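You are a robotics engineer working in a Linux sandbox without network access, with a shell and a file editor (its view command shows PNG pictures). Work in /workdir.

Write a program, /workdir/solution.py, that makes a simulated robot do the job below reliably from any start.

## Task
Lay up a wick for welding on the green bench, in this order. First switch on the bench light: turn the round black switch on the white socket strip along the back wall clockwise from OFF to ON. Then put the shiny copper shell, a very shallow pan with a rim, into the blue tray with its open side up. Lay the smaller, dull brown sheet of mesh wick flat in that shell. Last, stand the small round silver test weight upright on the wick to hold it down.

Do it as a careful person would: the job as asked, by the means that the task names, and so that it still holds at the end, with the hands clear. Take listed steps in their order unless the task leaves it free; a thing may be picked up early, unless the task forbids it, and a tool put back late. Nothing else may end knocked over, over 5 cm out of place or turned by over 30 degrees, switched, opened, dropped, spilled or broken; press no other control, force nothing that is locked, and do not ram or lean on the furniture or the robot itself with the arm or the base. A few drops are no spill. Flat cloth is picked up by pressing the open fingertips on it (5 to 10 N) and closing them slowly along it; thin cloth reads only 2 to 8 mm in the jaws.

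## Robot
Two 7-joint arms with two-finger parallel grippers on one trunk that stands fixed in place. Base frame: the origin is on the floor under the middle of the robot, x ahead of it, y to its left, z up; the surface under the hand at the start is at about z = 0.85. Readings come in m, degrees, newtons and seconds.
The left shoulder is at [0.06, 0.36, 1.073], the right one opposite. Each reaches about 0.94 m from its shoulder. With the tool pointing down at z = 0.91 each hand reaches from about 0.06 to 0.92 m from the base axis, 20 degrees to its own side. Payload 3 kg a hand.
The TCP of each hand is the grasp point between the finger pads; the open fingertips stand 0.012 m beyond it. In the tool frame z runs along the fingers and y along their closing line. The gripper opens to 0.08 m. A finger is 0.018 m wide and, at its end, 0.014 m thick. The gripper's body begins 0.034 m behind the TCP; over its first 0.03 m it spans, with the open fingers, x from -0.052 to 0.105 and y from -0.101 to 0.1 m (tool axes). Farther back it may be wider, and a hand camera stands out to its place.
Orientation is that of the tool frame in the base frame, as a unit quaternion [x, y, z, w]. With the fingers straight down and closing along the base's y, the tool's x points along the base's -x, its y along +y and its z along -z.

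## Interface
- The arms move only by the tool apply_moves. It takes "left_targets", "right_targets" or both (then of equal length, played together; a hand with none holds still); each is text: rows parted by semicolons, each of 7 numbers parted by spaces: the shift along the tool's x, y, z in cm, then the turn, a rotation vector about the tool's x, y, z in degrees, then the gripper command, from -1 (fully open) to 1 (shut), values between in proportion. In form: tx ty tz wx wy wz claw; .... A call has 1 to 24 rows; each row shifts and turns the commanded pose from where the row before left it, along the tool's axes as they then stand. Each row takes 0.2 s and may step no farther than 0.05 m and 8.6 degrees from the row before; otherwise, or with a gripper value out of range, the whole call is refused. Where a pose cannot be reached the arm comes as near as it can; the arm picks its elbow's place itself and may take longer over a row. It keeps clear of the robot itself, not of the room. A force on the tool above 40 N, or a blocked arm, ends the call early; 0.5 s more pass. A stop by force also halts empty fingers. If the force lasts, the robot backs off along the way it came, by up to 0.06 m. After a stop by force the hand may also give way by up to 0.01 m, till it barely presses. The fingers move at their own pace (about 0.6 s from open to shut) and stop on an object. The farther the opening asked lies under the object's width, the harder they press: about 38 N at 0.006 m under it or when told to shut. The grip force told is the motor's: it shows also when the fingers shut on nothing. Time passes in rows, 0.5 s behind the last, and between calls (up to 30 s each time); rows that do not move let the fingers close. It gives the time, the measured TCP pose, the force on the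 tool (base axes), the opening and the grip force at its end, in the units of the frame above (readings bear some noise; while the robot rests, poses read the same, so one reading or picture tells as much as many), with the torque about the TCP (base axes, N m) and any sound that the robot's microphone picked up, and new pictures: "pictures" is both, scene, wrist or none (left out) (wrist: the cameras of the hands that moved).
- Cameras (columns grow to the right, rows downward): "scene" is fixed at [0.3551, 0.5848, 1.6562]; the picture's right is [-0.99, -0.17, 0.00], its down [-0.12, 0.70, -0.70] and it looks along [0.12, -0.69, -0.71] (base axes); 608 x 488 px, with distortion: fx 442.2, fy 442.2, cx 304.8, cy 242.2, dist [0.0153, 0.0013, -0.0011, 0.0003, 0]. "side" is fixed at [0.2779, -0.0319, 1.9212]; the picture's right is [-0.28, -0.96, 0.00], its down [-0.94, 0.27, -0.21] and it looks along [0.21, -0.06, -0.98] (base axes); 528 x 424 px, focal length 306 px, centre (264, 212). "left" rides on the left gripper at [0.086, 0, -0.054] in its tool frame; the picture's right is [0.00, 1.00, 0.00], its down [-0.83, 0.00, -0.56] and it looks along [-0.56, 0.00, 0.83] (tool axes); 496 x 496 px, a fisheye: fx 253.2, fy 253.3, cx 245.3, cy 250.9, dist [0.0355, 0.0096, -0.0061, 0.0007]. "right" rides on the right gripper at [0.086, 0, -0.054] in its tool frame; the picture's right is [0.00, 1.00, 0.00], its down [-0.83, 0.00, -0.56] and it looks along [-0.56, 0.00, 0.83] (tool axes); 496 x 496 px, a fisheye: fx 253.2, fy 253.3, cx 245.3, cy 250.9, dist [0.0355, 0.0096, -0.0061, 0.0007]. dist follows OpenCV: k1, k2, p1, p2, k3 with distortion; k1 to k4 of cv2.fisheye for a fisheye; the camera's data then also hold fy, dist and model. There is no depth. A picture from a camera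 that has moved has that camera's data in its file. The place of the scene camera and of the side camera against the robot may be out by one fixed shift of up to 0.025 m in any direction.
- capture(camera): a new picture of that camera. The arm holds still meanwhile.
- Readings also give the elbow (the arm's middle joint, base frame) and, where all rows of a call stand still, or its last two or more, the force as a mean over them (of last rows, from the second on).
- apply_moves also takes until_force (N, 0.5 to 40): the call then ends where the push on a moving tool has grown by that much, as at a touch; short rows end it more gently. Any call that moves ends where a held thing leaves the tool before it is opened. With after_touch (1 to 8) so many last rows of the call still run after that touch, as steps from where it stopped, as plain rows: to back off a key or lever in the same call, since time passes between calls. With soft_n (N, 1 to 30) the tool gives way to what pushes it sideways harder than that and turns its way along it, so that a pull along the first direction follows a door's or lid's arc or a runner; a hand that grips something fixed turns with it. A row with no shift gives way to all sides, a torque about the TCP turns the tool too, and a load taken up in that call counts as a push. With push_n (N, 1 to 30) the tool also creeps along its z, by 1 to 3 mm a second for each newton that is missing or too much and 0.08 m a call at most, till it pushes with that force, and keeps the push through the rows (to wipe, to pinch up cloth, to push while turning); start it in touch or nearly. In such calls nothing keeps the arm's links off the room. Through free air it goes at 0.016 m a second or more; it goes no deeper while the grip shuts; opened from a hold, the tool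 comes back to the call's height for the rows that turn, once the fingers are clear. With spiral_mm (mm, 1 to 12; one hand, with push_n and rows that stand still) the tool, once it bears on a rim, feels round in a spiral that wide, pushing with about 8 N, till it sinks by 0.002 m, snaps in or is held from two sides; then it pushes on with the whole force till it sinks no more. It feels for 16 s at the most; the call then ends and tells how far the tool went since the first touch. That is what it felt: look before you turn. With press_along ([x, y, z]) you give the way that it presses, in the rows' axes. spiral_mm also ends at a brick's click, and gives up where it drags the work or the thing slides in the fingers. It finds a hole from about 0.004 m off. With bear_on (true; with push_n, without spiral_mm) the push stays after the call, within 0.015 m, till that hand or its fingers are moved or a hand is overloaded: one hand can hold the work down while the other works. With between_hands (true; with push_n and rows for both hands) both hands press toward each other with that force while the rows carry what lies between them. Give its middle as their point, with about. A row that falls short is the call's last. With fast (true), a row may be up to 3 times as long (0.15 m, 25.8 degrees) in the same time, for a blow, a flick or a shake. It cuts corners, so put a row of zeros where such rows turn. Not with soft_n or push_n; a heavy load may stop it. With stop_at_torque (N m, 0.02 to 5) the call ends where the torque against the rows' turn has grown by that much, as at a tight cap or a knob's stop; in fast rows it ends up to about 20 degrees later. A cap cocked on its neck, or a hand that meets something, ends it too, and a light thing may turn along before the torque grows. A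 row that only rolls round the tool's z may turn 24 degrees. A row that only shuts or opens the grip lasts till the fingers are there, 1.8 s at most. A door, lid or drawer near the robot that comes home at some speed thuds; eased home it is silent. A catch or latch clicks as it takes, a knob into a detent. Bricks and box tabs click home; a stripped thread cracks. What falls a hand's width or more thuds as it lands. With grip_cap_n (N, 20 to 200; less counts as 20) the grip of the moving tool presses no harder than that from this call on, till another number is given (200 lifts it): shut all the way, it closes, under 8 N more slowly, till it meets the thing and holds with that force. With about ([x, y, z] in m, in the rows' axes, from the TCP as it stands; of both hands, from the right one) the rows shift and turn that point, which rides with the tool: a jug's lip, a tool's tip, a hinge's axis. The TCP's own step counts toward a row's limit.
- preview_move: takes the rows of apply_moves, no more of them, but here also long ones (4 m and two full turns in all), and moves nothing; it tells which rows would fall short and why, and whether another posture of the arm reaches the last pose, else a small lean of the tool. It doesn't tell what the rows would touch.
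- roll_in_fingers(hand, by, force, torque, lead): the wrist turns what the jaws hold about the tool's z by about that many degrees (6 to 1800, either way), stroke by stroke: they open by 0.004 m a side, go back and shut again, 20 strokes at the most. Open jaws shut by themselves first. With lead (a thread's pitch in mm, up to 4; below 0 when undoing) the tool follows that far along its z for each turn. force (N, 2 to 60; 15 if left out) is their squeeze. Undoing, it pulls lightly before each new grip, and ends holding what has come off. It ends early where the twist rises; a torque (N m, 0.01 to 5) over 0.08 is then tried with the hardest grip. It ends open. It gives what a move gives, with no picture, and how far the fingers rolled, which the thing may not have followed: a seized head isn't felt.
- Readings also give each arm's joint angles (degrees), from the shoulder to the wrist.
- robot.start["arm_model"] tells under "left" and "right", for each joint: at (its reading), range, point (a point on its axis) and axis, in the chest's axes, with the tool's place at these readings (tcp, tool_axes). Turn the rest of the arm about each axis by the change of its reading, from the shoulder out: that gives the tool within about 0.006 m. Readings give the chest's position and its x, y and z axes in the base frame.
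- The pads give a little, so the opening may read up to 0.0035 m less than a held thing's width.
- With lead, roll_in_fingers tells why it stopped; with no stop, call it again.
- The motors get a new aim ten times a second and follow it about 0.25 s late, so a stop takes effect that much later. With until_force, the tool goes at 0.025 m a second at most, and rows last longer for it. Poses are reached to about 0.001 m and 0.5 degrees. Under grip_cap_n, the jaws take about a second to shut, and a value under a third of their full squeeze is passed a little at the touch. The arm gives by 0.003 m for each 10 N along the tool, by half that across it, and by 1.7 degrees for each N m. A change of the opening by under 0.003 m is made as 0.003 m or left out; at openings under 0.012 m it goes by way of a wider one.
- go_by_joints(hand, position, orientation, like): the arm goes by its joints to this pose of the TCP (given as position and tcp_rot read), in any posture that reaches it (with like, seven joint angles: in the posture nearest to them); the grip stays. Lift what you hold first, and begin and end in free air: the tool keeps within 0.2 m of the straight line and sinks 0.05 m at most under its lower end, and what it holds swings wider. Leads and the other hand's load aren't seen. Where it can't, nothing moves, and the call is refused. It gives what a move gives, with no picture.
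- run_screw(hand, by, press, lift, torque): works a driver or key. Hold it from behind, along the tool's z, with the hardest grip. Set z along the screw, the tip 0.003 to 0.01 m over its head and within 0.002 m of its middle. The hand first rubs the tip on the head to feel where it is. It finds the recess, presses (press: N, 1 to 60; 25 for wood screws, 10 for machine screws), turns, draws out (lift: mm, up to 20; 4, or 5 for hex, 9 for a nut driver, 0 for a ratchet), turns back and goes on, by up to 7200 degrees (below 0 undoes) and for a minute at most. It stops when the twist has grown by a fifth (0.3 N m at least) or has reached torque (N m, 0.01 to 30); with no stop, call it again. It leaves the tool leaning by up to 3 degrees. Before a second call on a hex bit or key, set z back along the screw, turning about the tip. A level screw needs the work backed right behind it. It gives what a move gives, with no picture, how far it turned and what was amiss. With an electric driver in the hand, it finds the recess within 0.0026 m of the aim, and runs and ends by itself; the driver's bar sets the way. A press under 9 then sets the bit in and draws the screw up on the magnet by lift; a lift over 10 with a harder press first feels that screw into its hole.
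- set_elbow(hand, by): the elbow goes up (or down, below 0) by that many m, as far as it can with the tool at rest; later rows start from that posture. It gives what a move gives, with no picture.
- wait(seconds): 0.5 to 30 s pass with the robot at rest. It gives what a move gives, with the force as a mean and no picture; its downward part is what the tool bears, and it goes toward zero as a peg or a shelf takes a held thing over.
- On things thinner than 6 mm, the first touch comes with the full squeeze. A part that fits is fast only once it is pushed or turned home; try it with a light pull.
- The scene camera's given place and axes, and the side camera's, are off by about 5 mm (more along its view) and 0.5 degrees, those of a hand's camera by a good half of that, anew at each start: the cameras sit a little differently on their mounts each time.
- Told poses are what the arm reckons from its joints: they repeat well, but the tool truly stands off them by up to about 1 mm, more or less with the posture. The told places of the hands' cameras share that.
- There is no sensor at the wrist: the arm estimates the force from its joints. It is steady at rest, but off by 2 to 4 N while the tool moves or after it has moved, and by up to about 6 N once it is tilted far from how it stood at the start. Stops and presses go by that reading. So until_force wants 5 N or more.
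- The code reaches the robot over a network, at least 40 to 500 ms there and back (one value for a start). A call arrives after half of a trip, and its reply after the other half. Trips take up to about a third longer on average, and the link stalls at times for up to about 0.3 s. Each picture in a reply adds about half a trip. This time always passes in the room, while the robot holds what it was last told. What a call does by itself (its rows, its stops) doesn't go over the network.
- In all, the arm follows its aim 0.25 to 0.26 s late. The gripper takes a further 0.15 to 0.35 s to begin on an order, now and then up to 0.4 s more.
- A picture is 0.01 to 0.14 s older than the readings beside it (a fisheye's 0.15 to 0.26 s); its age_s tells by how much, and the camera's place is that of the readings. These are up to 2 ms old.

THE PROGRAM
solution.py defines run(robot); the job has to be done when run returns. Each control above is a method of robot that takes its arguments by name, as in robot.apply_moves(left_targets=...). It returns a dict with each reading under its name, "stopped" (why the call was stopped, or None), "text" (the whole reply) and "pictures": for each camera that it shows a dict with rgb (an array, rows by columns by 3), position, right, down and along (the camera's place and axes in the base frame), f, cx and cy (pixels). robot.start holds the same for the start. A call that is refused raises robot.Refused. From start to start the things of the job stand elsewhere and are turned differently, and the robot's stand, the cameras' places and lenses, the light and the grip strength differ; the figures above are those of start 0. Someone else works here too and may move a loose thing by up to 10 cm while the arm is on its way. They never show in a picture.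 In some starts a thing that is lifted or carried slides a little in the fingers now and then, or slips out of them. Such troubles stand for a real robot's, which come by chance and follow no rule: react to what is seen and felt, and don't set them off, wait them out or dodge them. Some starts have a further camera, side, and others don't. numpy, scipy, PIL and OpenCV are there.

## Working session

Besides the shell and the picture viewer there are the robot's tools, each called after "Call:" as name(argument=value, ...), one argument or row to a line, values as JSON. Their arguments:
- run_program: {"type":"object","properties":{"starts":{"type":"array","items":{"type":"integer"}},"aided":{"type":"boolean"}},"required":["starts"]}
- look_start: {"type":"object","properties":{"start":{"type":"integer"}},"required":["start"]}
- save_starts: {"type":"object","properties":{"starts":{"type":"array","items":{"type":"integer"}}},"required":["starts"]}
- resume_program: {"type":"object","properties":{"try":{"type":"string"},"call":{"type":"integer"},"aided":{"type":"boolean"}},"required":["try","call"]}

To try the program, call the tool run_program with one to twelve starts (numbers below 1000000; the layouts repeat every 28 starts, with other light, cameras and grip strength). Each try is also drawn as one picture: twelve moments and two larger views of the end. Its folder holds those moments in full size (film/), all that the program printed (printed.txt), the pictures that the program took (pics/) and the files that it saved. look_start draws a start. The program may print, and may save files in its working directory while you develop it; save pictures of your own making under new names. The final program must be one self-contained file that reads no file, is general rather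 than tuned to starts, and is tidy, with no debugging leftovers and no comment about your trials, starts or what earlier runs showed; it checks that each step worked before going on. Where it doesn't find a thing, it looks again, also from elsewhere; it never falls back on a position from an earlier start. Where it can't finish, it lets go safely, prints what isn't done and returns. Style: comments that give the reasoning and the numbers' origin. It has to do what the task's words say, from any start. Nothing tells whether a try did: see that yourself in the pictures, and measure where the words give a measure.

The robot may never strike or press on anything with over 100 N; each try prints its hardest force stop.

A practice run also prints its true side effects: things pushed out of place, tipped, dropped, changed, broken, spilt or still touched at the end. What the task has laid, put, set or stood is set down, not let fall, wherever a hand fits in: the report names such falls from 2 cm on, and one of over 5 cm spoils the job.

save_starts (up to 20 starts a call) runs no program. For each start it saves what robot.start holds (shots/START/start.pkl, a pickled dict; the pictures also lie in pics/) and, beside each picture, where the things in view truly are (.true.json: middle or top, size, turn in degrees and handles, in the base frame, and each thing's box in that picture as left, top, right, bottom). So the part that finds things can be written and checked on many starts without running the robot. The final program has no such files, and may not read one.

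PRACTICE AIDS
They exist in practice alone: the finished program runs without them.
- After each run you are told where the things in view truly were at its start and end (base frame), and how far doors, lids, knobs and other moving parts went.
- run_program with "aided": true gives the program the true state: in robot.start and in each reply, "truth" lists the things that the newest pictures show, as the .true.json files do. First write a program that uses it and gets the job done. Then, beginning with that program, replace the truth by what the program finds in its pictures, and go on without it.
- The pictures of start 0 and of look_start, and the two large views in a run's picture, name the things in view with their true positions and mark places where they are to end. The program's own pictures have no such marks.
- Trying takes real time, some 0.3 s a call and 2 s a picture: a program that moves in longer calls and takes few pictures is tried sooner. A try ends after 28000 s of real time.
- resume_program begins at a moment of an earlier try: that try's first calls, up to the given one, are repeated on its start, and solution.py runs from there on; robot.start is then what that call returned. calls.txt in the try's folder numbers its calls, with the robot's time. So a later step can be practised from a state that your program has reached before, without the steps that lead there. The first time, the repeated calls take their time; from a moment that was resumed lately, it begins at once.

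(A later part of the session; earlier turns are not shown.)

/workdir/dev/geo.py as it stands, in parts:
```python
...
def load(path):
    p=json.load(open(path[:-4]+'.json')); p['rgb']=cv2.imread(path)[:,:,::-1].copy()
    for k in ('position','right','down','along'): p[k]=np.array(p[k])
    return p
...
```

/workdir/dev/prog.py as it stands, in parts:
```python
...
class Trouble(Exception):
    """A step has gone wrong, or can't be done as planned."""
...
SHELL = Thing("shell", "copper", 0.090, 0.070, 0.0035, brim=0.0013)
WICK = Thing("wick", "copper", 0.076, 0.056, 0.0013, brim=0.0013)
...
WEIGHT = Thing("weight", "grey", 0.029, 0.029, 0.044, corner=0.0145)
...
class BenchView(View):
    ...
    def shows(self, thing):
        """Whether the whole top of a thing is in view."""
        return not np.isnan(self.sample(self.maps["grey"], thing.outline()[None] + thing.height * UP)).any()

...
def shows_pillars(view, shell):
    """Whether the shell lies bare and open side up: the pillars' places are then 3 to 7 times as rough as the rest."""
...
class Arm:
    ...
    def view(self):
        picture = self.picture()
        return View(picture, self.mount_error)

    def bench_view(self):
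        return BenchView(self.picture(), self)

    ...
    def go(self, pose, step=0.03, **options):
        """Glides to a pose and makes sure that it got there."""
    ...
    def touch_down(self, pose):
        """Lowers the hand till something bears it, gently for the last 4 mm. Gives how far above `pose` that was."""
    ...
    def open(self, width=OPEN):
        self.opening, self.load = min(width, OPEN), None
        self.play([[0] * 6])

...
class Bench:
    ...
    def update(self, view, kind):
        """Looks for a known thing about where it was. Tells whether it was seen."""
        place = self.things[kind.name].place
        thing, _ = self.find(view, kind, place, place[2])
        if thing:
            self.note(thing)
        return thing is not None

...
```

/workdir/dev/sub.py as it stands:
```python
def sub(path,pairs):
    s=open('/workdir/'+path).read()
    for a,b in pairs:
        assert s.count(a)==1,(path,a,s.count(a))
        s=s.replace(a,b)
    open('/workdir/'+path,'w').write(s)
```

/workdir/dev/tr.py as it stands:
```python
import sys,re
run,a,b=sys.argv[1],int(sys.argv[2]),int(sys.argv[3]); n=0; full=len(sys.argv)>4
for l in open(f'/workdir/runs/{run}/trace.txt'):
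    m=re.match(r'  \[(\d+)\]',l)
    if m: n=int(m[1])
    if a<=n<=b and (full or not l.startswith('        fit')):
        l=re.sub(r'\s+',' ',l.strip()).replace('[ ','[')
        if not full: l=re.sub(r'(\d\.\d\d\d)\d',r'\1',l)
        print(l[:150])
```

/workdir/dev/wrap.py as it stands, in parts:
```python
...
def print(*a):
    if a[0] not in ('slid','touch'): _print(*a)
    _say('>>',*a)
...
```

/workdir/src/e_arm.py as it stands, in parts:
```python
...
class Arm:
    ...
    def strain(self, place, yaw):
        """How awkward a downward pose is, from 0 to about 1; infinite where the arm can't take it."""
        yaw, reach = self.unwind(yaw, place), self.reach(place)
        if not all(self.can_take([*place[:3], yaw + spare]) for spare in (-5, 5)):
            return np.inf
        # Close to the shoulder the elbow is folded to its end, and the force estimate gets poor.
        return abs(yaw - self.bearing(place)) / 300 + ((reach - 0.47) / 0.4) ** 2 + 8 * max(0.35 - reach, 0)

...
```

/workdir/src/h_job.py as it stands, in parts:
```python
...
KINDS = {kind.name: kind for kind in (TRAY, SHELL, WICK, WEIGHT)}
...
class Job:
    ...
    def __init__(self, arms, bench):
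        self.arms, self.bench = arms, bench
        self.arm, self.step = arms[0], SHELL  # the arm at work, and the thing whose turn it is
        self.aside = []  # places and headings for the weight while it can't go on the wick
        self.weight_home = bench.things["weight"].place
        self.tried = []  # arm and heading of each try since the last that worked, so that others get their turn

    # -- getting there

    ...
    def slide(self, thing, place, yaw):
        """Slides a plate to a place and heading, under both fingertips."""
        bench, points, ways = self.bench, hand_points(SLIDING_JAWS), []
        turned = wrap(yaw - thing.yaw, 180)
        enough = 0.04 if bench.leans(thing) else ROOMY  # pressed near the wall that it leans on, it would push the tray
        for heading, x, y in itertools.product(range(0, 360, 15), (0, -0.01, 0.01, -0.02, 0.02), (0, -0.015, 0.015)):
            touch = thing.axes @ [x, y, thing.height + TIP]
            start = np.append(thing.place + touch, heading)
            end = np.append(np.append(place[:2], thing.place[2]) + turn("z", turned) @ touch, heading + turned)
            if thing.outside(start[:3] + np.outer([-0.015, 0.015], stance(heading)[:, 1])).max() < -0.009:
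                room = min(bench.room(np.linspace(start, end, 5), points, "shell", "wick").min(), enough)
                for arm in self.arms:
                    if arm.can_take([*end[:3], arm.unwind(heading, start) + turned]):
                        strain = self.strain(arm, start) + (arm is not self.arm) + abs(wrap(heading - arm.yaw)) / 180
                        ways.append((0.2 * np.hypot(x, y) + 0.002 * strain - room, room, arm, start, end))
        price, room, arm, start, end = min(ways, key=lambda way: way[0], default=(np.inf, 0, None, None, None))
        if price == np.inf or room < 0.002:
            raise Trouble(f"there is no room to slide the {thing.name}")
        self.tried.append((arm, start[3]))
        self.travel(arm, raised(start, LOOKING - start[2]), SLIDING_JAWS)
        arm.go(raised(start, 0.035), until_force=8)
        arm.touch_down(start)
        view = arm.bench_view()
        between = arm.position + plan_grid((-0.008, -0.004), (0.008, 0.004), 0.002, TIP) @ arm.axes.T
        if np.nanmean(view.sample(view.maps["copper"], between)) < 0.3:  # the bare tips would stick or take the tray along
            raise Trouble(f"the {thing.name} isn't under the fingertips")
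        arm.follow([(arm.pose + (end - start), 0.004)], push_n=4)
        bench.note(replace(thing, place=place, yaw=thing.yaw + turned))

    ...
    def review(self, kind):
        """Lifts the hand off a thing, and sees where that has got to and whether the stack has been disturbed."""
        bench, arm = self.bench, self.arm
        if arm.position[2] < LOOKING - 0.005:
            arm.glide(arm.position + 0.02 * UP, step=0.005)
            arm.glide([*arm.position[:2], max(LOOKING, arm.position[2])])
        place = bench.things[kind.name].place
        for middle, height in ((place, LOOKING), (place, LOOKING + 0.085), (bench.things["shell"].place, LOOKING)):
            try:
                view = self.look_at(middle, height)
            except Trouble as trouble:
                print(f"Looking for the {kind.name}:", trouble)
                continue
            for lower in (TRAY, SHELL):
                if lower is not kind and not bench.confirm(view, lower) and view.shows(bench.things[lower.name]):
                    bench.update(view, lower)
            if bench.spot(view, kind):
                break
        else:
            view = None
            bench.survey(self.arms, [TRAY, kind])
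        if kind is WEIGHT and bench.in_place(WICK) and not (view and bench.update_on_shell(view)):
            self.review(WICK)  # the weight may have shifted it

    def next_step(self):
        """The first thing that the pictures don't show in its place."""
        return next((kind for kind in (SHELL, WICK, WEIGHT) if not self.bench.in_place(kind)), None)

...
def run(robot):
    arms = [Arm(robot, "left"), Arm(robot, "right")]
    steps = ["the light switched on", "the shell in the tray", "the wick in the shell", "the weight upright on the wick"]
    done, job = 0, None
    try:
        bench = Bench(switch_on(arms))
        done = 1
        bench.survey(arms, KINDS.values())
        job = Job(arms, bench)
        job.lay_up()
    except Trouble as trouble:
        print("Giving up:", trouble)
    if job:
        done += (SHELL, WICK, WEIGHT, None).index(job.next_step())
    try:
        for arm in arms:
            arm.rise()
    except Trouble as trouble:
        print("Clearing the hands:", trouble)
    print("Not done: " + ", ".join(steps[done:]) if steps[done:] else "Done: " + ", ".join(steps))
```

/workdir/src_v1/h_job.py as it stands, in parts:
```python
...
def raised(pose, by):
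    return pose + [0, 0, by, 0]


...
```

```bash
cd /workdir; python - <<'E'
import sys; sys.path.insert(0,'dev')
from sub import sub
sub('src/h_job.py',[("""        arm.go(raised(start, 0.035), until_force=8)
        arm.touch_down(start)
""","""        arm.go(raised(start, 0.035), until_force=8)
        bench.update(arm.bench_view(), KINDS[thing.name])
        if np.linalg.norm(bench.things[thing.name].place - thing.place) > 0.02:
            raise Trouble(f"the {thing.name} isn't where it was seen")
        arm.touch_down(start)
"""),
("""            self.review(WICK)  # the weight may have shifted it
""","""            self.review(WICK)  # the weight may have shifted it
        if kind is SHELL is self.step and view and view.shows(bench.things["shell"]):
            self.open_side_up |= shows_pillars(view, bench.things["shell"])
"""),
("""        self.tried = []  # arm and heading of each try since the last that worked, so that others get their turn
""","""        self.tried = []  # arm and heading of each try since the last that worked, so that others get their turn
        self.open_side_up = False  # whether the inside of the shell has been seen
"""),
("""        done += (SHELL, WICK, WEIGHT, None).index(job.next_step())
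""","""        done += (SHELL, WICK, WEIGHT, None).index(job.next_step())
        if done > 1 and not job.open_side_up:
            print("In doubt: no picture showed the shell's open side.")
""")])
E
sh dev/build.sh src/z_dbg.py; python -c "import solution"
```

```text
(no output)
```

Call:
run_program(
  starts=[2800,2801,2802,2803,2804,2805,2806,2807,2808,2809],
  aided=true,
)

```text
start 2800: the program ran to its end; ended at 158 s after 93 calls; force stops 1, the hardest at 40 N; side effects: none; picture: runs/027_start2800/film.png
truly, at the start (base frame, m): wick bench light switch middle [0.929, -0.02, 1.05], turned to 0.0 degrees (shut 0.0, open 90.0); clean shell middle [0.401, -0.214, 0.852], turned 152.0 degrees; wick tray top [0.47, 0.019, 0.854], turned -115.0 degrees; mesh wick middle [0.272, 0.112, 0.851], turned 159.0 degrees; test weight middle [0.303, 0.026, 0.872], turned -126.0 degrees; spot welder lever middle [0.674, -0.501, 1.172], turned to -0.0 degrees (shut 0.0, open 75.0); spot welder ram middle [0.635, -0.45, 1.049], slid to -0.0 (shut 0.0, open 0.04); spot welder power switch middle [0.548, -0.22, 0.91], turned to 0.0 degrees (shut 0.0, open 90.0); mesh roll middle [0.759, 0.12, 1.6], turned -91.0 degrees; wick tray middle [0.47, 0.019, 0.864], turned -115.0 degrees
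truly, at the end (base frame, m): wick bench light switch middle [0.929, -0.02, 1.05], turned to 90.0 degrees (shut 0.0, open 90.0); clean shell middle [0.469, 0.019, 0.856], turned 154.0 degrees; wick tray top [0.47, 0.019, 0.854], turned -115.0 degrees; mesh wick middle [0.469, 0.019, 0.858], turned 154.0 degrees; test weight middle [0.47, 0.019, 0.881], turned -122.0 degrees; wick tray middle [0.47, 0.019, 0.864], turned -115.0 degrees; spot welder power switch middle [0.548, -0.22, 0.91], turned to 0.0 degrees (shut 0.0, open 90.0); spot welder lever middle [0.674, -0.501, 1.172], turned to -0.0 degrees (shut 0.0, open 75.0); spot welder ram middle [0.635, -0.45, 1.049], slid to -0.0 (shut 0.0, open 0.04); hand brush middle [0.29, -0.811, 0.889], turned 90.0 degrees; powder spoon middle [0.39, -0.73, 0.857], turned -10.0 degrees
truly, parts that move: wick bench light switch turns from 0 (shut) to 90 (open) degrees: 0 at the start, 0 to 90 on the way, 90 at the end; spot welder lever turns from 0 (shut) to 75 (open) degrees: -0 at the start, -0 to -0 on the way, -0 at the end; spot welder ram slides from 0 (shut) to 40 (open) mm: -0 at the start, -0 to -0 on the way, -0 at the end; spot welder power switch turns from 0 (shut) to 90 (open) degrees: 0 at the start, 0 to 0 on the way, 0 at the end; wick bench shells drawer slides from 0 (shut) to 384 (open) mm: 0 at the start, 0 to 0 on the way, 0 at the end; wick bench powder drawer slides from 0 (shut) to 384 (open) mm: 0 at the start, 0 to 0 on the way, 0 at the end
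END wick [0. 0. 2.] yaw 0 tilt 0 | weight [-0.9 -0.4 23. ] tilt 0 | shell [ 0. -1. -8.] 0
Done: the light switched on, the shell in the tray, the wick in the shell, the weight upright on the wick

start 2801: the program ran to its end; ended at 191 s after 107 calls; force stops 0; side effects: none; picture: runs/027_start2801/film.png
truly, at the start (base frame, m): wick bench light switch middle [0.929, -0.02, 1.05], turned to 0.0 degrees (shut 0.0, open 90.0); clean shell middle [0.302, -0.047, 0.852], turned -10.0 degrees; wick tray top [0.457, -0.005, 0.854], turned 95.0 degrees; mesh wick middle [0.315, -0.151, 0.851], turned -41.0 degrees; test weight middle [0.257, 0.145, 0.872], turned -120.0 degrees; spot welder power switch middle [0.548, -0.22, 0.91], turned to 0.0 degrees (shut 0.0, open 90.0); spot welder ram middle [0.635, -0.45, 1.049], slid to -0.0 (shut 0.0, open 0.04); spot welder lever middle [0.674, -0.501, 1.172], turned to -0.0 degrees (shut 0.0, open 75.0); wick tray middle [0.457, -0.005, 0.864], turned 95.0 degrees; mesh roll middle [0.759, 0.12, 1.6], turned -91.0 degrees
truly, at the end (base frame, m): wick bench light switch middle [0.929, -0.02, 1.05], turned to 90.0 degrees (shut 0.0, open 90.0); clean shell middle [0.458, -0.005, 0.856], turned 5.0 degrees; wick tray top [0.457, -0.005, 0.854], turned 95.0 degrees; mesh wick middle [0.458, -0.005, 0.858], turned 6.0 degrees; test weight middle [0.458, -0.004, 0.881], turned -114.0 degrees; wick tray middle [0.457, -0.005, 0.864], turned 95.0 degrees; spot welder power switch middle [0.548, -0.22, 0.91], turned to 0.0 degrees (shut 0.0, open 90.0)
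truly, parts that move: wick bench light switch turns from 0 (shut) to 90 (open) degrees: 0 at the start, 0 to 90 on the way, 90 at the end; spot welder power switch turns from 0 (shut) to 90 (open) degrees: 0 at the start, 0 to 0 on the way, 0 at the end; spot welder ram slides from 0 (shut) to 40 (open) mm: -0 at the start, -0 to -0 on the way, -0 at the end; spot welder lever turns from 0 (shut) to 75 (open) degrees: -0 at the start, -0 to -0 on the way, -0 at the end; wick bench shells drawer slides from 0 (shut) to 384 (open) mm: 0 at the start, 0 to 0 on the way, 0 at the end; wick bench powder drawer slides from 0 (shut) to 384 (open) mm: 0 at the start, 0 to 0 on the way, 0 at the end
END wick [0. 0. 2.] yaw 1 tilt 0 | weight [ 0.1  1.  23. ] tilt 0 | shell [-0. -1. -8.] 0
Done: the light switched on, the shell in the tray, the wick in the shell, the weight upright on the wick

start 2802: the program ran to its end; ended at 194 s after 103 calls; force stops 0; side effects: none; picture: runs/027_start2802/film.png
truly, at the start (base frame, m): wick bench light switch middle [0.929, 0.03, 1.05], turned to 0.0 degrees (shut 0.0, open 90.0); clean shell middle [0.4, -0.141, 0.852], turned -108.0 degrees; wick tray top [0.496, 0.205, 0.854], turned 44.0 degrees; mesh wick middle [0.436, -0.006, 0.851], turned -177.0 degrees; test weight middle [0.291, 0.099, 0.872], turned 86.0 degrees; spot welder lever middle [0.674, -0.451, 1.172], turned to -0.0 degrees (shut 0.0, open 75.0); spot welder ram middle [0.635, -0.4, 1.049], slid to -0.0 (shut 0.0, open 0.04); spot welder power switch middle [0.548, -0.17, 0.91], turned to 0.0 degrees (shut 0.0, open 90.0); powder can middle [0.765, -0.269, 1.574], turned -92.0 degrees; wick tray middle [0.496, 0.205, 0.864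], turned 44.0 degrees
truly, at the end (base frame, m): wick bench light switch middle [0.929, 0.03, 1.05], turned to 90.0 degrees (shut 0.0, open 90.0); clean shell middle [0.496, 0.207, 0.856], turned -46.0 degrees; wick tray top [0.496, 0.205, 0.854], turned 44.0 degrees; mesh wick middle [0.496, 0.207, 0.858], turned 134.0 degrees; test weight middle [0.496, 0.206, 0.881], turned 85.0 degrees; wick tray middle [0.496, 0.205, 0.864], turned 44.0 degrees; hand brush middle [0.29, -0.761, 0.889], turned 90.0 degrees; spot welder lever middle [0.674, -0.451, 1.172], turned to -0.0 degrees (shut 0.0, open 75.0); spot welder power switch middle [0.548, -0.17, 0.91], turned to 0.0 degrees (shut 0.0, open 90.0); spot welder ram middle [0.635, -0.4, 1.049], slid to -0.0 (shut 0.0, open 0.04); powder spoon middle [0.39, -0.68, 0.857], turned -10.0 degrees; powder cup middle [0.43, -0.77, 0.888], turned 90.0 degrees
truly, parts that move: wick bench light switch turns from 0 (shut) to 90 (open) degrees: 0 at the start, 0 to 90 on the way, 90 at the end; spot welder lever turns from 0 (shut) to 75 (open) degrees: -0 at the start, -0 to -0 on the way, -0 at the end; spot welder ram slides from 0 (shut) to 40 (open) mm: -0 at the start, -0 to -0 on the way, -0 at the end; spot welder power switch turns from 0 (shut) to 90 (open) degrees: 0 at the start, 0 to 0 on the way, 0 at the end; wick bench shells drawer slides from 0 (shut) to 384 (open) mm: 0 at the start, 0 to 0 on the way, 0 at the end; wick bench powder drawer slides from 0 (shut) to 384 (open) mm: 0 at the start, 0 to 0 on the way, 0 at the end
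With the shell: the shell isn't where it was seen
END wick [0. 0. 2.] yaw 0 tilt 0 | weight [ 0.7 -0.7 23. ] tilt 0 | shell [ 1.  1. -8.] 0
Done: the light switched on, the shell in the tray, the wick in the shell, the weight upright on the wick

start 2803: the program ran to its end; ended at 198 s after 102 calls; force stops 0; side effects: none; picture: runs/027_start2803/film.png
truly, at the start (base frame, m): wick bench light switch middle [0.929, 0.03, 1.05], turned to 0.0 degrees (shut 0.0, open 90.0); clean shell middle [0.272, -0.128, 0.852], turned -73.0 degrees; wick tray top [0.505, 0.053, 0.854], turned -169.0 degrees; mesh wick middle [0.398, 0.278, 0.851], turned -86.0 degrees; test weight middle [0.266, 0.095, 0.872], turned -140.0 degrees; spot welder power switch middle [0.548, -0.17, 0.91], turned to 0.0 degrees (shut 0.0, open 90.0); spot welder ram middle [0.635, -0.4, 1.049], slid to -0.0 (shut 0.0, open 0.04); spot welder lever middle [0.674, -0.451, 1.172], turned to -0.0 degrees (shut 0.0, open 75.0); powder can middle [0.764, -0.149, 1.574], turned -88.0 degrees; powder can middle [0.765, -0.269, 1.574], turned -92.0 degrees; mesh roll middle [0.76, -0.041, 1.6], turned -87.0 degrees; wick tray middle [0.505, 0.053, 0.864], turned -169.0 degrees
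truly, at the end (base frame, m): wick bench light switch middle [0.929, 0.03, 1.05], turned to 90.0 degrees (shut 0.0, open 90.0); clean shell middle [0.483, 0.06, 0.856], turned -79.0 degrees; wick tray top [0.504, 0.053, 0.854], turned -169.0 degrees; mesh wick middle [0.485, 0.06, 0.858], turned -79.0 degrees; test weight middle [0.484, 0.061, 0.881], turned -145.0 degrees; wick tray middle [0.504, 0.053, 0.864], turned -169.0 degrees; spot welder power switch middle [0.548, -0.17, 0.91], turned to 0.0 degrees (shut 0.0, open 90.0); contact thermometer middle [0.375, 0.814, 0.862], turned 70.0 degrees
truly, parts that move: wick bench light switch turns from 0 (shut) to 90 (open) degrees: 0 at the start, 0 to 90 on the way, 90 at the end; spot welder power switch turns from 0 (shut) to 90 (open) degrees: 0 at the start, 0 to 0 on the way, 0 at the end; spot welder ram slides from 0 (shut) to 40 (open) mm: -0 at the start, -0 to -0 on the way, -0 at the end; spot welder lever turns from 0 (shut) to 75 (open) degrees: -0 at the start, -0 to -0 on the way, -0 at the end; wick bench shells drawer slides from 0 (shut) to 384 (open) mm: 0 at the start, 0 to 0 on the way, 0 at the end; wick bench powder drawer slides from 0 (shut) to 384 (open) mm: 0 at the start, 0 to 0 on the way, 0 at the end
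With the wick: the wick isn't where it was seen
END wick [0.4 2.  2. ] yaw 0 tilt 0 | weight [-1.2 -0.8 23. ] tilt 0 | shell [ 19. -11.  -8.] 0
Done: the light switched on, the shell in the tray, the wick in the shell, the weight upright on the wick

start 2804: the program ran to its end; ended at 224 s after 110 calls; force stops 0; side effects: none; picture: runs/027_start2804/film.png
truly, at the start (base frame, m): wick bench light switch middle [0.929, 0.03, 1.05], turned to 0.0 degrees (shut 0.0, open 90.0); clean shell middle [0.427, -0.253, 0.852], turned 73.0 degrees; wick tray top [0.501, 0.073, 0.854], turned -65.0 degrees; mesh wick middle [0.28, 0.131, 0.851], turned -72.0 degrees; test weight middle [0.473, 0.249, 0.872], turned 20.0 degrees; spot welder ram middle [0.635, -0.4, 1.049], slid to -0.0 (shut 0.0, open 0.04); spot welder power switch middle [0.548, -0.17, 0.91], turned to 0.0 degrees (shut 0.0, open 90.0); spot welder lever middle [0.674, -0.451, 1.172], turned to -0.0 degrees (shut 0.0, open 75.0); wick tray middle [0.501, 0.073, 0.864], turned -65.0 degrees
truly, at the end (base frame, m): wick bench light switch middle [0.929, 0.03, 1.05], turned to 90.0 degrees (shut 0.0, open 90.0); clean shell middle [0.5, 0.073, 0.856], turned 25.0 degrees; wick tray top [0.501, 0.073, 0.854], turned -65.0 degrees; mesh wick middle [0.5, 0.072, 0.858], turned 25.0 degrees; test weight middle [0.502, 0.072, 0.881], turned 15.0 degrees; wick tray middle [0.501, 0.073, 0.864], turned -65.0 degrees; spot welder power switch middle [0.548, -0.17, 0.91], turned to 0.0 degrees (shut 0.0, open 90.0); hand brush middle [0.29, -0.761, 0.889], turned 90.0 degrees; spot welder lever middle [0.674, -0.451, 1.172], turned to -0.0 degrees (shut 0.0, open 75.0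); spot welder ram middle [0.635, -0.4, 1.049], slid to -0.0 (shut 0.0, open 0.04); powder spoon middle [0.39, -0.68, 0.857], turned -10.0 degrees; powder cup middle [0.43, -0.77, 0.888], turned 90.0 degrees
truly, parts that move: wick bench light switch turns from 0 (shut) to 90 (open) degrees: 0 at the start, 0 to 90 on the way, 90 at the end; spot welder ram slides from 0 (shut) to 40 (open) mm: -0 at the start, -0 to -0 on the way, -0 at the end; spot welder power switch turns from 0 (shut) to 90 (open) degrees: 0 at the start, 0 to 0 on the way, 0 at the end; spot welder lever turns from 0 (shut) to 75 (open) degrees: -0 at the start, -0 to -0 on the way, -0 at the end
With the wick: the jaws didn't close on the wick
END wick [-0.4 -0.9  2. ] yaw 0 tilt 0 | weight [ 1.8 -0.8 23. ] tilt 0 | shell [-0. -1. -8.] 0
Done: the light switched on, the shell in the tray, the wick in the shell, the weight upright on the wick

start 2805: the program ran to its end; ended at 221 s after 131 calls; force stops 0; side effects: none; picture: runs/027_start2805/film.png
truly, at the start (base frame, m): wick bench light switch middle [0.929, -0.02, 1.05], turned to 0.0 degrees (shut 0.0, open 90.0); clean shell middle [0.316, -0.227, 0.852], turned -1.0 degrees; wick tray top [0.502, 0.122, 0.854], turned -108.0 degrees; mesh wick middle [0.351, 0.144, 0.851], turned -178.0 degrees; test weight middle [0.324, 0.22, 0.872], turned -94.0 degrees; spot welder power switch middle [0.548, -0.22, 0.91], turned to 0.0 degrees (shut 0.0, open 90.0); spot welder ram middle [0.635, -0.45, 1.049], slid to -0.0 (shut 0.0, open 0.04); spot welder lever middle [0.673, -0.501, 1.172], turned to -0.0 degrees (shut 0.0, open 75.0); wick tray middle [0.502, 0.122, 0.864], turned -108.0 degrees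; powder can middle [0.764, -0.199, 1.574], turned -88.0 degrees
truly, at the end (base frame, m): wick bench light switch middle [0.929, -0.02, 1.05], turned to 90.0 degrees (shut 0.0, open 90.0); clean shell middle [0.503, 0.123, 0.856], turned -18.0 degrees; wick tray top [0.502, 0.122, 0.854], turned -108.0 degrees; mesh wick middle [0.504, 0.123, 0.858], turned 162.0 degrees; test weight middle [0.503, 0.124, 0.881], turned -98.0 degrees; wick tray middle [0.502, 0.122, 0.864], turned -108.0 degrees; contact thermometer middle [0.375, 0.764, 0.862], turned 70.0 degrees; spot welder power switch middle [0.548, -0.22, 0.91], turned to 0.0 degrees (shut 0.0, open 90.0)
truly, parts that move: wick bench light switch turns from 0 (shut) to 90 (open) degrees: 0 at the start, 0 to 90 on the way, 90 at the end; spot welder power switch turns from 0 (shut) to 90 (open) degrees: 0 at the start, 0 to 0 on the way, 0 at the end; spot welder ram slides from 0 (shut) to 40 (open) mm: -0 at the start, -0 to -0 on the way, -0 at the end; spot welder lever turns from 0 (shut) to 75 (open) degrees: -0 at the start, -0 to -0 on the way, -0 at the end; wick bench shells drawer slides from 0 (shut) to 384 (open) mm: 0 at the start, 0 to 0 on the way, 0 at the end
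END wick [1.  0.3 2. ] yaw 0 tilt 0 | weight [-1.3  0.6 23. ] tilt 0 | shell [-1.  1. -8.] 0
Done: the light switched on, the shell in the tray, the wick in the shell, the weight upright on the wick

start 2806: the program ran to its end; ended at 381 s after 206 calls; force stops 1, the hardest at 40 N; side effects: none; picture: runs/027_start2806/film.png
truly, at the start (base frame, m): wick bench light switch middle [0.929, -0.07, 1.05], turned to 0.0 degrees (shut 0.0, open 90.0); clean shell middle [0.413, -0.42, 0.852], turned -160.0 degrees; wick tray top [0.509, 0.025, 0.854], turned 2.0 degrees; mesh wick middle [0.424, -0.189, 0.851], turned -129.0 degrees; test weight middle [0.339, 0.199, 0.872], turned -168.0 degrees; spot welder lever middle [0.674, -0.551, 1.172], turned to -0.0 degrees (shut 0.0, open 75.0); spot welder ram middle [0.635, -0.5, 1.049], slid to -0.0 (shut 0.0, open 0.04); spot welder power switch middle [0.548, -0.27, 0.91], turned to 0.0 degrees (shut 0.0, open 90.0); powder can middle [0.764, -0.249, 1.574], turned -88.0 degrees; wick tray middle [0.509, 0.025, 0.864], turned 2.0 degrees; mesh roll middle [0.76, -0.141, 1.6], turned -87.0 degrees; mesh roll middle [0.76, 0.07, 1.6], turned -91.0 degrees
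truly, at the end (base frame, m): wick bench light switch middle [0.929, -0.07, 1.05], turned to 90.0 degrees (shut 0.0, open 90.0); clean shell middle [0.51, 0.027, 0.856], turned -88.0 degrees; wick tray top [0.509, 0.025, 0.854], turned 2.0 degrees; mesh wick middle [0.51, 0.026, 0.858], turned -87.0 degrees; test weight middle [0.511, 0.028, 0.881], turned -165.0 degrees; wick tray middle [0.509, 0.025, 0.864], turned 2.0 degrees; contact thermometer middle [0.375, 0.714, 0.862], turned 70.0 degrees; spot welder power switch middle [0.548, -0.27, 0.91], turned to 0.0 degrees (shut 0.0, open 90.0)
truly, parts that move: wick bench light switch turns from 0 (shut) to 90 (open) degrees: 0 at the start, 0 to 90 on the way, 90 at the end; spot welder lever turns from 0 (shut) to 75 (open) degrees: -0 at the start, -0 to -0 on the way, -0 at the end; spot welder ram slides from 0 (shut) to 40 (open) mm: -0 at the start, -0 to -0 on the way, -0 at the end; spot welder power switch turns from 0 (shut) to 90 (open) degrees: 0 at the start, 0 to 0 on the way, 0 at the end
With the shell: the shell isn't where it was seen
With the shell: the jaws didn't close on the shell
With the shell: the shell slipped out of the fingers
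With the shell: the shell slipped out of the fingers
With the wick: the jaws didn't close on the wick
With the wick: the wick slipped out of the fingers
END wick [ 1. -0.  2.] yaw 1 tilt 0 | weight [-2.   1.1 23. ] tilt 0 | shell [ 1.  2. -8.] 0
Done: the light switched on, the shell in the tray, the wick in the shell, the weight upright on the wick

start 2807: the program ran to its end; ended at 187 s after 108 calls; force stops 1, the hardest at 40 N; side effects: none; picture: runs/027_start2807/film.png
truly, at the start (base frame, m): wick bench light switch middle [0.979, -0.07, 1.05], turned to 0.0 degrees (shut 0.0, open 90.0); clean shell middle [0.337, -0.393, 0.852], turned -81.0 degrees; wick tray top [0.544, 0.139, 0.854], turned -148.0 degrees; mesh wick middle [0.432, -0.089, 0.851], turned 0.0 degrees; test weight middle [0.507, -0.038, 0.872], turned -17.0 degrees; spot welder lever middle [0.724, -0.551, 1.172], turned to -0.0 degrees (shut 0.0, open 75.0); wick tray middle [0.544, 0.139, 0.864], turned -148.0 degrees; spot welder ram middle [0.685, -0.5, 1.049], slid to -0.0 (shut 0.0, open 0.04); spot welder power switch middle [0.598, -0.27, 0.91], turned to 0.0 degrees (shut 0.0, open 90.0); powder can middle [0.814, -0.249, 1.574], turned -88.0 degrees; mesh roll middle [0.81, -0.141, 1.6], turned -87.0 degrees
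truly, at the end (base frame, m): wick bench light switch middle [0.979, -0.07, 1.05], turned to 90.0 degrees (shut 0.0, open 90.0); clean shell middle [0.542, 0.141, 0.856], turned -57.0 degrees; wick tray top [0.544, 0.139, 0.854], turned -148.0 degrees; mesh wick middle [0.542, 0.143, 0.858], turned -57.0 degrees; test weight middle [0.544, 0.141, 0.881], turned -14.0 degrees; wick tray middle [0.544, 0.139, 0.864], turned -148.0 degrees; spot welder ram middle [0.685, -0.5, 1.049], slid to -0.0 (shut 0.0, open 0.04); spot welder lever middle [0.724, -0.551, 1.172], turned to -0.0 degrees (shut 0.0, open 75.0); hand brush middle [0.34, -0.861, 0.889], turned 90.0 degrees; spot welder power switch middle [0.598, -0.27, 0.91], turned to 0.0 degrees (shut 0.0, open 90.0)
truly, parts that move: wick bench light switch turns from 0 (shut) to 90 (open) degrees: 0 at the start, 0 to 90 on the way, 90 at the end; spot welder lever turns from 0 (shut) to 75 (open) degrees: -0 at the start, -0 to -0 on the way, -0 at the end; spot welder ram slides from 0 (shut) to 40 (open) mm: -0 at the start, -0 to -0 on the way, -0 at the end; spot welder power switch turns from 0 (shut) to 90 (open) degrees: 0 at the start, 0 to 0 on the way, 0 at the end; wick bench shells drawer slides from 0 (shut) to 384 (open) mm: 0 at the start, 0 to 0 on the way, 0 at the end; wick bench powder drawer slides from 0 (shut) to 384 (open) mm: 0 at the start, 0 to 0 on the way, 0 at the end
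END wick [-1.7  1.1  2. ] yaw 0 tilt 0 | weight [ 2.8  0.6 23. ] tilt 0 | shell [ 1. -3. -8.] 0
Done: the light switched on, the shell in the tray, the wick in the shell, the weight upright on the wick

start 2808: the program ran to its end; ended at 321 s after 174 calls; force stops 0; side effects: none; picture: runs/027_start2808/film.png
truly, at the start (base frame, m): wick bench light switch middle [0.929, -0.02, 1.05], turned to 0.0 degrees (shut 0.0, open 90.0); clean shell middle [0.394, -0.194, 0.852], turned -79.0 degrees; wick tray top [0.475, -0.008, 0.854], turned -103.0 degrees; mesh wick middle [0.317, 0.062, 0.851], turned 161.0 degrees; test weight middle [0.263, -0.019, 0.872], turned -31.0 degrees; spot welder lever middle [0.673, -0.501, 1.172], turned to -0.0 degrees (shut 0.0, open 75.0); spot welder ram middle [0.635, -0.45, 1.049], slid to -0.0 (shut 0.0, open 0.04); spot welder power switch middle [0.548, -0.22, 0.91], turned to 0.0 degrees (shut 0.0, open 90.0)
truly, at the end (base frame, m): wick bench light switch middle [0.929, -0.02, 1.05], turned to 90.0 degrees (shut 0.0, open 90.0); clean shell middle [0.468, 0.014, 0.856], turned -13.0 degrees; wick tray top [0.475, -0.008, 0.854], turned -103.0 degrees; mesh wick middle [0.467, 0.012, 0.858], turned 167.0 degrees; test weight middle [0.468, 0.015, 0.881], turned -38.0 degrees; wick tray middle [0.475, -0.008, 0.864], turned -103.0 degrees; spot welder power switch middle [0.548, -0.22, 0.91], turned to 0.0 degrees (shut 0.0, open 90.0); contact thermometer middle [0.375, 0.764, 0.862], turned 70.0 degrees
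truly, parts that move: wick bench light switch turns from 0 (shut) to 90 (open) degrees: 0 at the start, 0 to 90 on the way, 90 at the end; spot welder lever turns from 0 (shut) to 75 (open) degrees: -0 at the start, -0 to -0 on the way, -0 at the end; spot welder ram slides from 0 (shut) to 40 (open) mm: -0 at the start, -0 to -0 on the way, -0 at the end; spot welder power switch turns from 0 (shut) to 90 (open) degrees: 0 at the start, 0 to 0 on the way, 0 at the end; wick bench shells drawer slides from 0 (shut) to 384 (open) mm: 0 at the start, 0 to 0 on the way, 0 at the end; wick bench powder drawer slides from 0 (shut) to 384 (open) mm: 0 at the start, 0 to 0 on the way, 0 at the end
With the wick: the wick slipped out of the fingers
With the wick: the jaws didn't close on the wick
With the weight: the weight slipped out of the fingers
END wick [-0.5 -2.2  2. ] yaw 0 tilt 0 | weight [ 0.3  3.1 23. ] tilt 0 | shell [-20. -12.  -8.] 0
Done: the light switched on, the shell in the tray, the wick in the shell, the weight upright on the wick

start 2809: the program ran to its end; ended at 287 s after 161 calls; force stops 1, the hardest at 40 N; side effects: none; picture: runs/027_start2809/film.png
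truly, at the start (base frame, m): wick bench light switch middle [0.929, -0.02, 1.05], turned to 0.0 degrees (shut 0.0, open 90.0); clean shell middle [0.402, -0.258, 0.852], turned 33.0 degrees; wick tray top [0.493, 0.143, 0.854], turned -71.0 degrees; mesh wick middle [0.343, -0.062, 0.851], turned -24.0 degrees; test weight middle [0.272, 0.122, 0.872], turned 145.0 degrees; spot welder ram middle [0.635, -0.45, 1.049], slid to -0.0 (shut 0.0, open 0.04); spot welder lever middle [0.673, -0.501, 1.172], turned to -0.0 degrees (shut 0.0, open 75.0); spot welder power switch middle [0.548, -0.22, 0.91], turned to 0.0 degrees (shut 0.0, open 90.0); mesh roll middle [0.76, 0.12, 1.6], turned -91.0 degrees; mesh roll middle [0.864, 0.115, 1.6], turned -92.0 degrees; powder can middle [0.764, -0.199, 1.574], turned -88.0 degrees; wick tray middle [0.493, 0.143, 0.864], turned -71.0 degrees
truly, at the end (base frame, m): wick bench light switch middle [0.929, -0.02, 1.05], turned to 90.0 degrees (shut 0.0, open 90.0); clean shell middle [0.493, 0.142, 0.856], turned 19.0 degrees; wick tray top [0.493, 0.143, 0.854], turned -71.0 degrees; mesh wick middle [0.494, 0.141, 0.858], turned 19.0 degrees; test weight middle [0.494, 0.142, 0.881], turned 148.0 degrees; wick tray middle [0.493, 0.143, 0.864], turned -71.0 degrees; spot welder lever middle [0.673, -0.501, 1.172], turned to -0.0 degrees (shut 0.0, open 75.0); spot welder ram middle [0.635, -0.45, 1.049], slid to -0.0 (shut 0.0, open 0.04); spot welder power switch middle [0.548, -0.22, 0.91], turned to 0.0 degrees (shut 0.0, open 90.0); hand brush middle [0.29, -0.811, 0.889], turned 90.0 degrees; powder spoon middle [0.39, -0.73, 0.857], turned -10.0 degrees
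truly, parts that move: wick bench light switch turns from 0 (shut) to 90 (open) degrees: 0 at the start, 0 to 90 on the way, 90 at the end; spot welder ram slides from 0 (shut) to 40 (open) mm: -0 at the start, -0 to -0 on the way, -0 at the end; spot welder lever turns from 0 (shut) to 75 (open) degrees: -0 at the start, -0 to -0 on the way, -0 at the end; spot welder power switch turns from 0 (shut) to 90 (open) degrees: 0 at the start, 0 to 0 on the way, 0 at the end
With the wick: the wick slipped out of the fingers
With the wick: the jaws didn't close on the wick
END wick [ 0.6 -1.3  2. ] yaw 0 tilt 0 | weight [ 0.3  0.9 23. ] tilt 0 | shell [ 1. -0. -8.] 0
Done: the light switched on, the shell in the tray, the wick in the shell, the weight upright on the wick
```

```bash
cd /workdir; for r in 0 6 7 9; do echo == $r; python - <<E
import pickle,numpy as np
L=pickle.load(open('runs/027_start280$r/log.pkl','rb'))
for i,e in enumerate(L):
    s=str(e['stopped'])
    if e['stopped'] and ('40' in s or 'limit' in s or 'above' in s):
        h='left' if 'left_targets' in e['kw'] else 'right'
        print(i,{k:v for k,v in e['kw'].items() if 'targets' not in k},e[h+'_position'],s[:260])
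E
done
```

```text
== 0
63 {'until_force': 5} [0.2725, 0.1118, 0.8626] stopped in row 9 (left hand): the force on the tool passed its limit at 40 N (the readings are from after the stop); the commanded pose is now the measured one
== 6
49 {'grip_cap_n': 20} [0.3515, -0.4305, 0.8623] stopped in row 1 (right hand): the force on the tool passed its limit at 40 N (the readings are from after the stop); the commanded pose is now the measured one
== 7
42 {'until_force': 5} [0.3374, -0.3921, 0.8626] stopped in row 9 (right hand): the force on the tool passed its limit at 40 N (the readings are from after the stop); the commanded pose is now the measured one
== 9
16 {'grip_cap_n': 20} [0.9113, -0.0182, 1.0518] stopped in row 1 (left hand): the force on the tool passed its limit at 40 N (the readings are from after the stop); the commanded pose is now the measured one
```

```bash
cd /workdir; python dev/tr.py 027_start2800 58 68 | cut -c1-200; echo; python dev/tr.py 027_start2806 44 52 | cut -c1-200; echo; python dev/tr.py 027_start2807 39 47 | cut -c1-200; echo; python dev/tr.py 027_start2809 13 22 | cut -c1-200
```

```text
[58] 103 apply l [0.270 0.111 0.961] F[2 0 1] w0.070 q[47 -30 3 166 2 44 26]
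[59] 104 apply l [0.271 0.111 0.901] F[2 0 0] w0.070 q[47 -20 4 169 2 30 26]
[60] 105 apply l [0.271 0.111 0.901] F[2 1 0] w0.070 q[47 -20 4 169 2 30 26]
find wick 0.92 [0.272 0.112 0.85 ] 158.3 err [0. 0.] z0.0 y-0.7 tilt0
[61] 107 apply l [0.272 0.113 0.869] F[2 0 1] w0.070 q[46 -12 4 170 2 23 26]
[62] 108 apply l [0.272 0.112 0.87 ] F[2 0 1] w0.070 q[46 -12 4 170 2 23 26]
find wick 0.92 [0.272 0.111 0.85 ] 158.3 err [0.3 -0.1] z0.0 y-0.7 tilt0
[63] 110 apply l [0.272 0.111 0.862] F[1 0 1] w0.070 q[46 -10 4 169 2 21 27] stopped in row 9 (left hand): the force on the tool passed its limit at 4
[64] 111 apply l [0.272 0.111 0.862] F[1 0 1] w0.070 q[46 -10 4 169 2 21 27]
find wick 0.89 [0.272 0.111 0.85 ] 158.3 err [0.6 -0.1] z0.0 y-0.7 tilt0
[65] 113 apply l [0.272 0.111 0.862] F[1 0 1] w0.055 q[46 -10 4 169 2 21 27]
[66] 116 apply l [0.469 0.019 0.902 ] F[0 0 -1] w0.055 q[40 12 -1 131 0 37 14]
[67] 117 apply l [0.469 0.019 0.902 ] F[0 0 -1] w0.055 q[40 12 -1 131 0 37 14]
confirm shell True err [1.2 -0.4] z0.0 y-0.1 tilt0
aim [0.1 0. -12. ]
[68] 120 apply l [0.469 0.018 0.870] F[1 -1 2] w0.055 q[40 16 -1 131 0 33 14] stopped in row 13 (left hand): the force on the tool changed by as much 

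[44] 84 apply r [0.351 -0.431 0.902] F[0 2 0] w0.080 q[-11 -25 -4 174 -3 31 -31]
find shell 0.97 [0.351 -0.430 0.85 ] 19.7 err [0.5 0.1] z0.0 y-0.3 tilt0
[45] 86 apply r [0.352 -0.431 0.870] F[-1 0 2] w0.080 q[-1 -17 -16 174 -12 23 -25]
[46] 87 apply r [0.352 -0.431 0.870] F[-1 0 2] w0.080 q[-1 -17 -16 174 -12 23 -25]
find shell 0.97 [0.351 -0.430 0.85 ] 19.7 err [0.5 0.3] z0.0 y-0.3 tilt0
[47] 90 apply r [0.351 -0.431 0.862] F[1 1 0] w0.080 q[1 -15 -19 174 -14 22 -24] stopped in row 11 (right hand): the force on the tool changed by as m
[48] 91 apply r [0.351 -0.431 0.862] F[1 2 0] w0.080 q[1 -15 -19 174 -14 22 -24]
find shell 0.91 [0.351 -0.430 0.85 ] 19.5 err [0.7 0.3] z0.0 y-0.5 tilt0
[49] 93 apply r [0.351 -0.430 0.862] F[0 2 -1] w0.074 q[1 -15 -19 174 -14 22 -24] stopped in row 1 (right hand): the force on the tool passed its limi
[50] 95 apply r [0.351 -0.430 0.868] F[-1 2 -2] w0.074 q[1 -17 -19 174 -14 23 -24]
[51] 96 apply r [0.351 -0.430 0.868] F[-1 2 -2] w0.080 q[1 -17 -19 174 -14 23 -24]
>> With the shell: the jaws didn't close on the shell
[52] 98 apply r [0.351 -0.430 0.888] F[-1 2 -1] w0.080 q[0 -22 -18 174 -15 29 -24]

[39] 72 apply r [0.337 -0.393 0.862] F[1 0 1] w0.080 q[40 -31 -65 174 -56 34 -70] stopped in row 12 (right hand): the force on the tool changed by as 
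[40] 73 apply r [0.337 -0.392 0.862] F[0 -1 0] w0.080 q[40 -31 -65 174 -56 34 -70]
find shell 0.85 [0.337 -0.392 0.85 ] 99.1 err [0.8 0.4] z0.0 y0.1 tilt0
[41] 74 apply r [0.337 -0.392 0.867] F[0 -1 0] w0.080 q[39 -32 -63 174 -56 35 -69]
[42] 76 apply r [0.337 -0.392 0.862] F[0 -1 1] w0.080 q[40 -30 -64 174 -56 34 -69] stopped in row 9 (right hand): the force on the tool passed its lim
[43] 77 apply r [0.337 -0.392 0.862] F[0 1 0] w0.080 q[40 -30 -64 174 -56 34 -69]
[44] 80 apply r [0.337 -0.392 0.862] F[1 0 1] w0.069 q[40 -30 -64 174 -56 34 -69]
[45] 86 apply r [0.542 0.140 0.902] F[0 0 -1] w0.069 q[81 46 -44 90 36 59 -96]
[46] 87 apply r [0.542 0.140 0.902] F[0 0 -1] w0.069 q[81 46 -44 90 36 59 -96]
confirm tray True err [-0.9 1.5] z0.0 y0.7 tilt0
aim [-0.5 0. -12. ]
[47] 91 apply r [0.542 0.141 0.866 ] F[1 1 1] w0.069 q[79 49 -42 90 37 56 -97] stopped in row 16 (right hand): the force on the tool changed by as muc

[13] 22 go_by l [0.852 -0.008 1.103] F[-3 0 1] w0.026 q[59 66 -71 71 -45 -16 -32]
[14] 23 go_by l [0.890 -0.015 1.056 ] F[-3 1 2] w0.026 q[47 71 -61 54 -44 -9 -36]
[15] 26 apply l [0.910 -0.016 1.050] F[-2 1 2] w0.026 q[38 73 -48 42 -42 -2 -47]
[16] 27 apply l [0.911 -0.018 1.051] F[-3 1 2] w0.009 q[37 73 -47 41 -42 -2 -48] stopped in row 1 (left hand): the force on the tool passed its limit 
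[17] 33 apply l [0.912 -0.018 1.051] F[2 -4 0] w0.012 q[32 71 -34 36 -62 3 -133] heard: click
[18] 34 apply l [0.912 -0.018 1.051] F[-2 0 2] w0.026 q[32 71 -34 36 -61 3 -134]
[19] 36 apply l [0.897 -0.016 1.058 ] F[-1 -1 1] w0.026 q[38 67 -44 45 -69 -2 -119]
[20] 38 apply l [0.878 -0.011 1.102] F[-3 0 1] w0.026 q[44 59 -48 55 -74 -4 -115]
[21] 39 go_by l [0.842 -0.005 1.125] F[-5 0 2] w0.026 q[61 62 -71 75 -44 -16 -82]
[22] 44 go_by l [0.855 -0.029 1.104] F[-2 0 0] w0.026 q[42 48 -27 68 -43 9 68]
```

```bash
cd /workdir; python - <<'E'
import sys; sys.path.insert(0,'dev')
from sub import sub
sub('src/e_arm.py',[("8 * max(0.35 - reach, 0)","15 * max(0.37 - reach, 0)")])
E
sh dev/build.sh src/z_dbg.py; cd dev; python t61.py | cut -c1-100
```

```text
 0 | shell  12.0 l r0.67 sh 0 | wick  12.0 r r0.52 sh 0 | weight  12.0 l r0.41 sh 0
 1 | shell  12.0 l r0.47 sh10 | wick  12.0 l r0.57 sh 0 | weight  12.0 r r0.54 sh 0
 2 | shell  12.0 l r0.61 sh 0 | wick  12.0 l r0.52 sh 0 | weight  12.0 r r0.51 sh 0
 3 | shell  12.0 l r0.53 sh 0 | wick  12.0 r r0.72 sh 0 | weight  12.0 r r0.50 sh 0
 4 | shell  12.0 r r0.38 sh 0 | wick  12.0 r r0.54 sh 0 | weight  12.0 l r0.43 sh 0
 5 | shell  12.0 l r0.64 sh 0 | wick   2.0 l r0.37 sh10 | weight  12.0 r r0.64 sh 0
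 6 | shell  12.0 r r0.36 sh 0 | wick  12.0 r r0.40 sh 0 | weight  12.0 r r0.62 sh 0
 7 | shell  12.0 r r0.28 sh 0 | wick  12.0 l r0.58 sh 0 | weight  12.0 l r0.60 sh 0
 8 | shell  12.0 r r0.37 sh 0 | wick   2.0 l r0.39 sh 0 | weight  12.0 l r0.43 sh 0
 9 | shell  12.0 r r0.36 sh 0 | wick  12.0 l r0.51 sh 0 | weight  12.0 r r0.53 sh 0
10 | shell -45.1 r r0.46 sh20 | wick  12.0 l r0.54 sh 0 | weight  12.0 l r0.35 sh 0
11 | shell -19.3 l r0.68 sh 0 | wick  12.0 l r0.56 sh 0 | weight  12.0 l r0.49 sh 0
12 | shell  12.0 r r0.40 sh20 | wick  -7.8 r r0.50 sh 0 | weight  12.0 r r0.59 sh 0
13 | shell  12.0 l r0.55 sh 0 | wick  12.0 l r0.65 sh 0 | weight  12.0 l r0.55 sh 0
14 | shell  12.0 r r0.40 sh 0 | wick  12.0 l r0.54 sh 0 | weight  12.0 l r0.57 sh 0
15 | shell  12.0 l r0.56 sh 0 | wick  12.0 l r0.50 sh10 | weight  12.0 l r0.43 sh 0
16 | shell  11.3 l r0.67 sh20 | wick  12.0 r r0.47 sh 0 | weight  12.0 r r0.62 sh 0
17 | shell  12.0 r r0.36 sh 0 | wick  12.0 l r0.56 sh 0 | weight  12.0 l r0.44 sh 0
18 | shell  12.0 r r0.28 sh 0 | wick  12.0 l r0.65 sh 0 | weight  12.0 r r0.56 sh 0
19 | shell  12.0 r r0.38 sh 0 | wick  12.0 r r0.48 sh 0 | weight  12.0 r r0.58 sh 0
20 | shell  12.0 r r0.29 sh 0 | wick  12.0 l r0.60 sh 0 | weight  12.0 l r0.37 sh 0
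21 | shell   0.3 r r0.45 sh20 | wick  12.0 l r0.48 sh 0 | weight  12.0 r r0.51 sh 0
22 | shell  12.0 r r0.37 sh 0 | wick  12.0 r r0.70 sh 0 | weight  12.0 r r0.65 sh 0
23 -
24 | shell  10.5 l r0.65 sh20 | wick  12.0 l r0.42 sh 0 | weight  12.0 r r0.56 sh 0
25 | shell  12.0 r r0.40 sh 0 | wick  12.0 r r0.66 sh 0 | weight  12.0 l r0.41 sh 0
26 | shell  12.0 l r0.73 sh 0 | wick  12.0 l r0.43 sh 0 | weight  12.0 r r0.68 sh 0
27 | shell  12.0 l r0.66 sh 0 | wick  12.0 l r0.53 sh 0 | weight  12.0 l r0.38 sh 0
```

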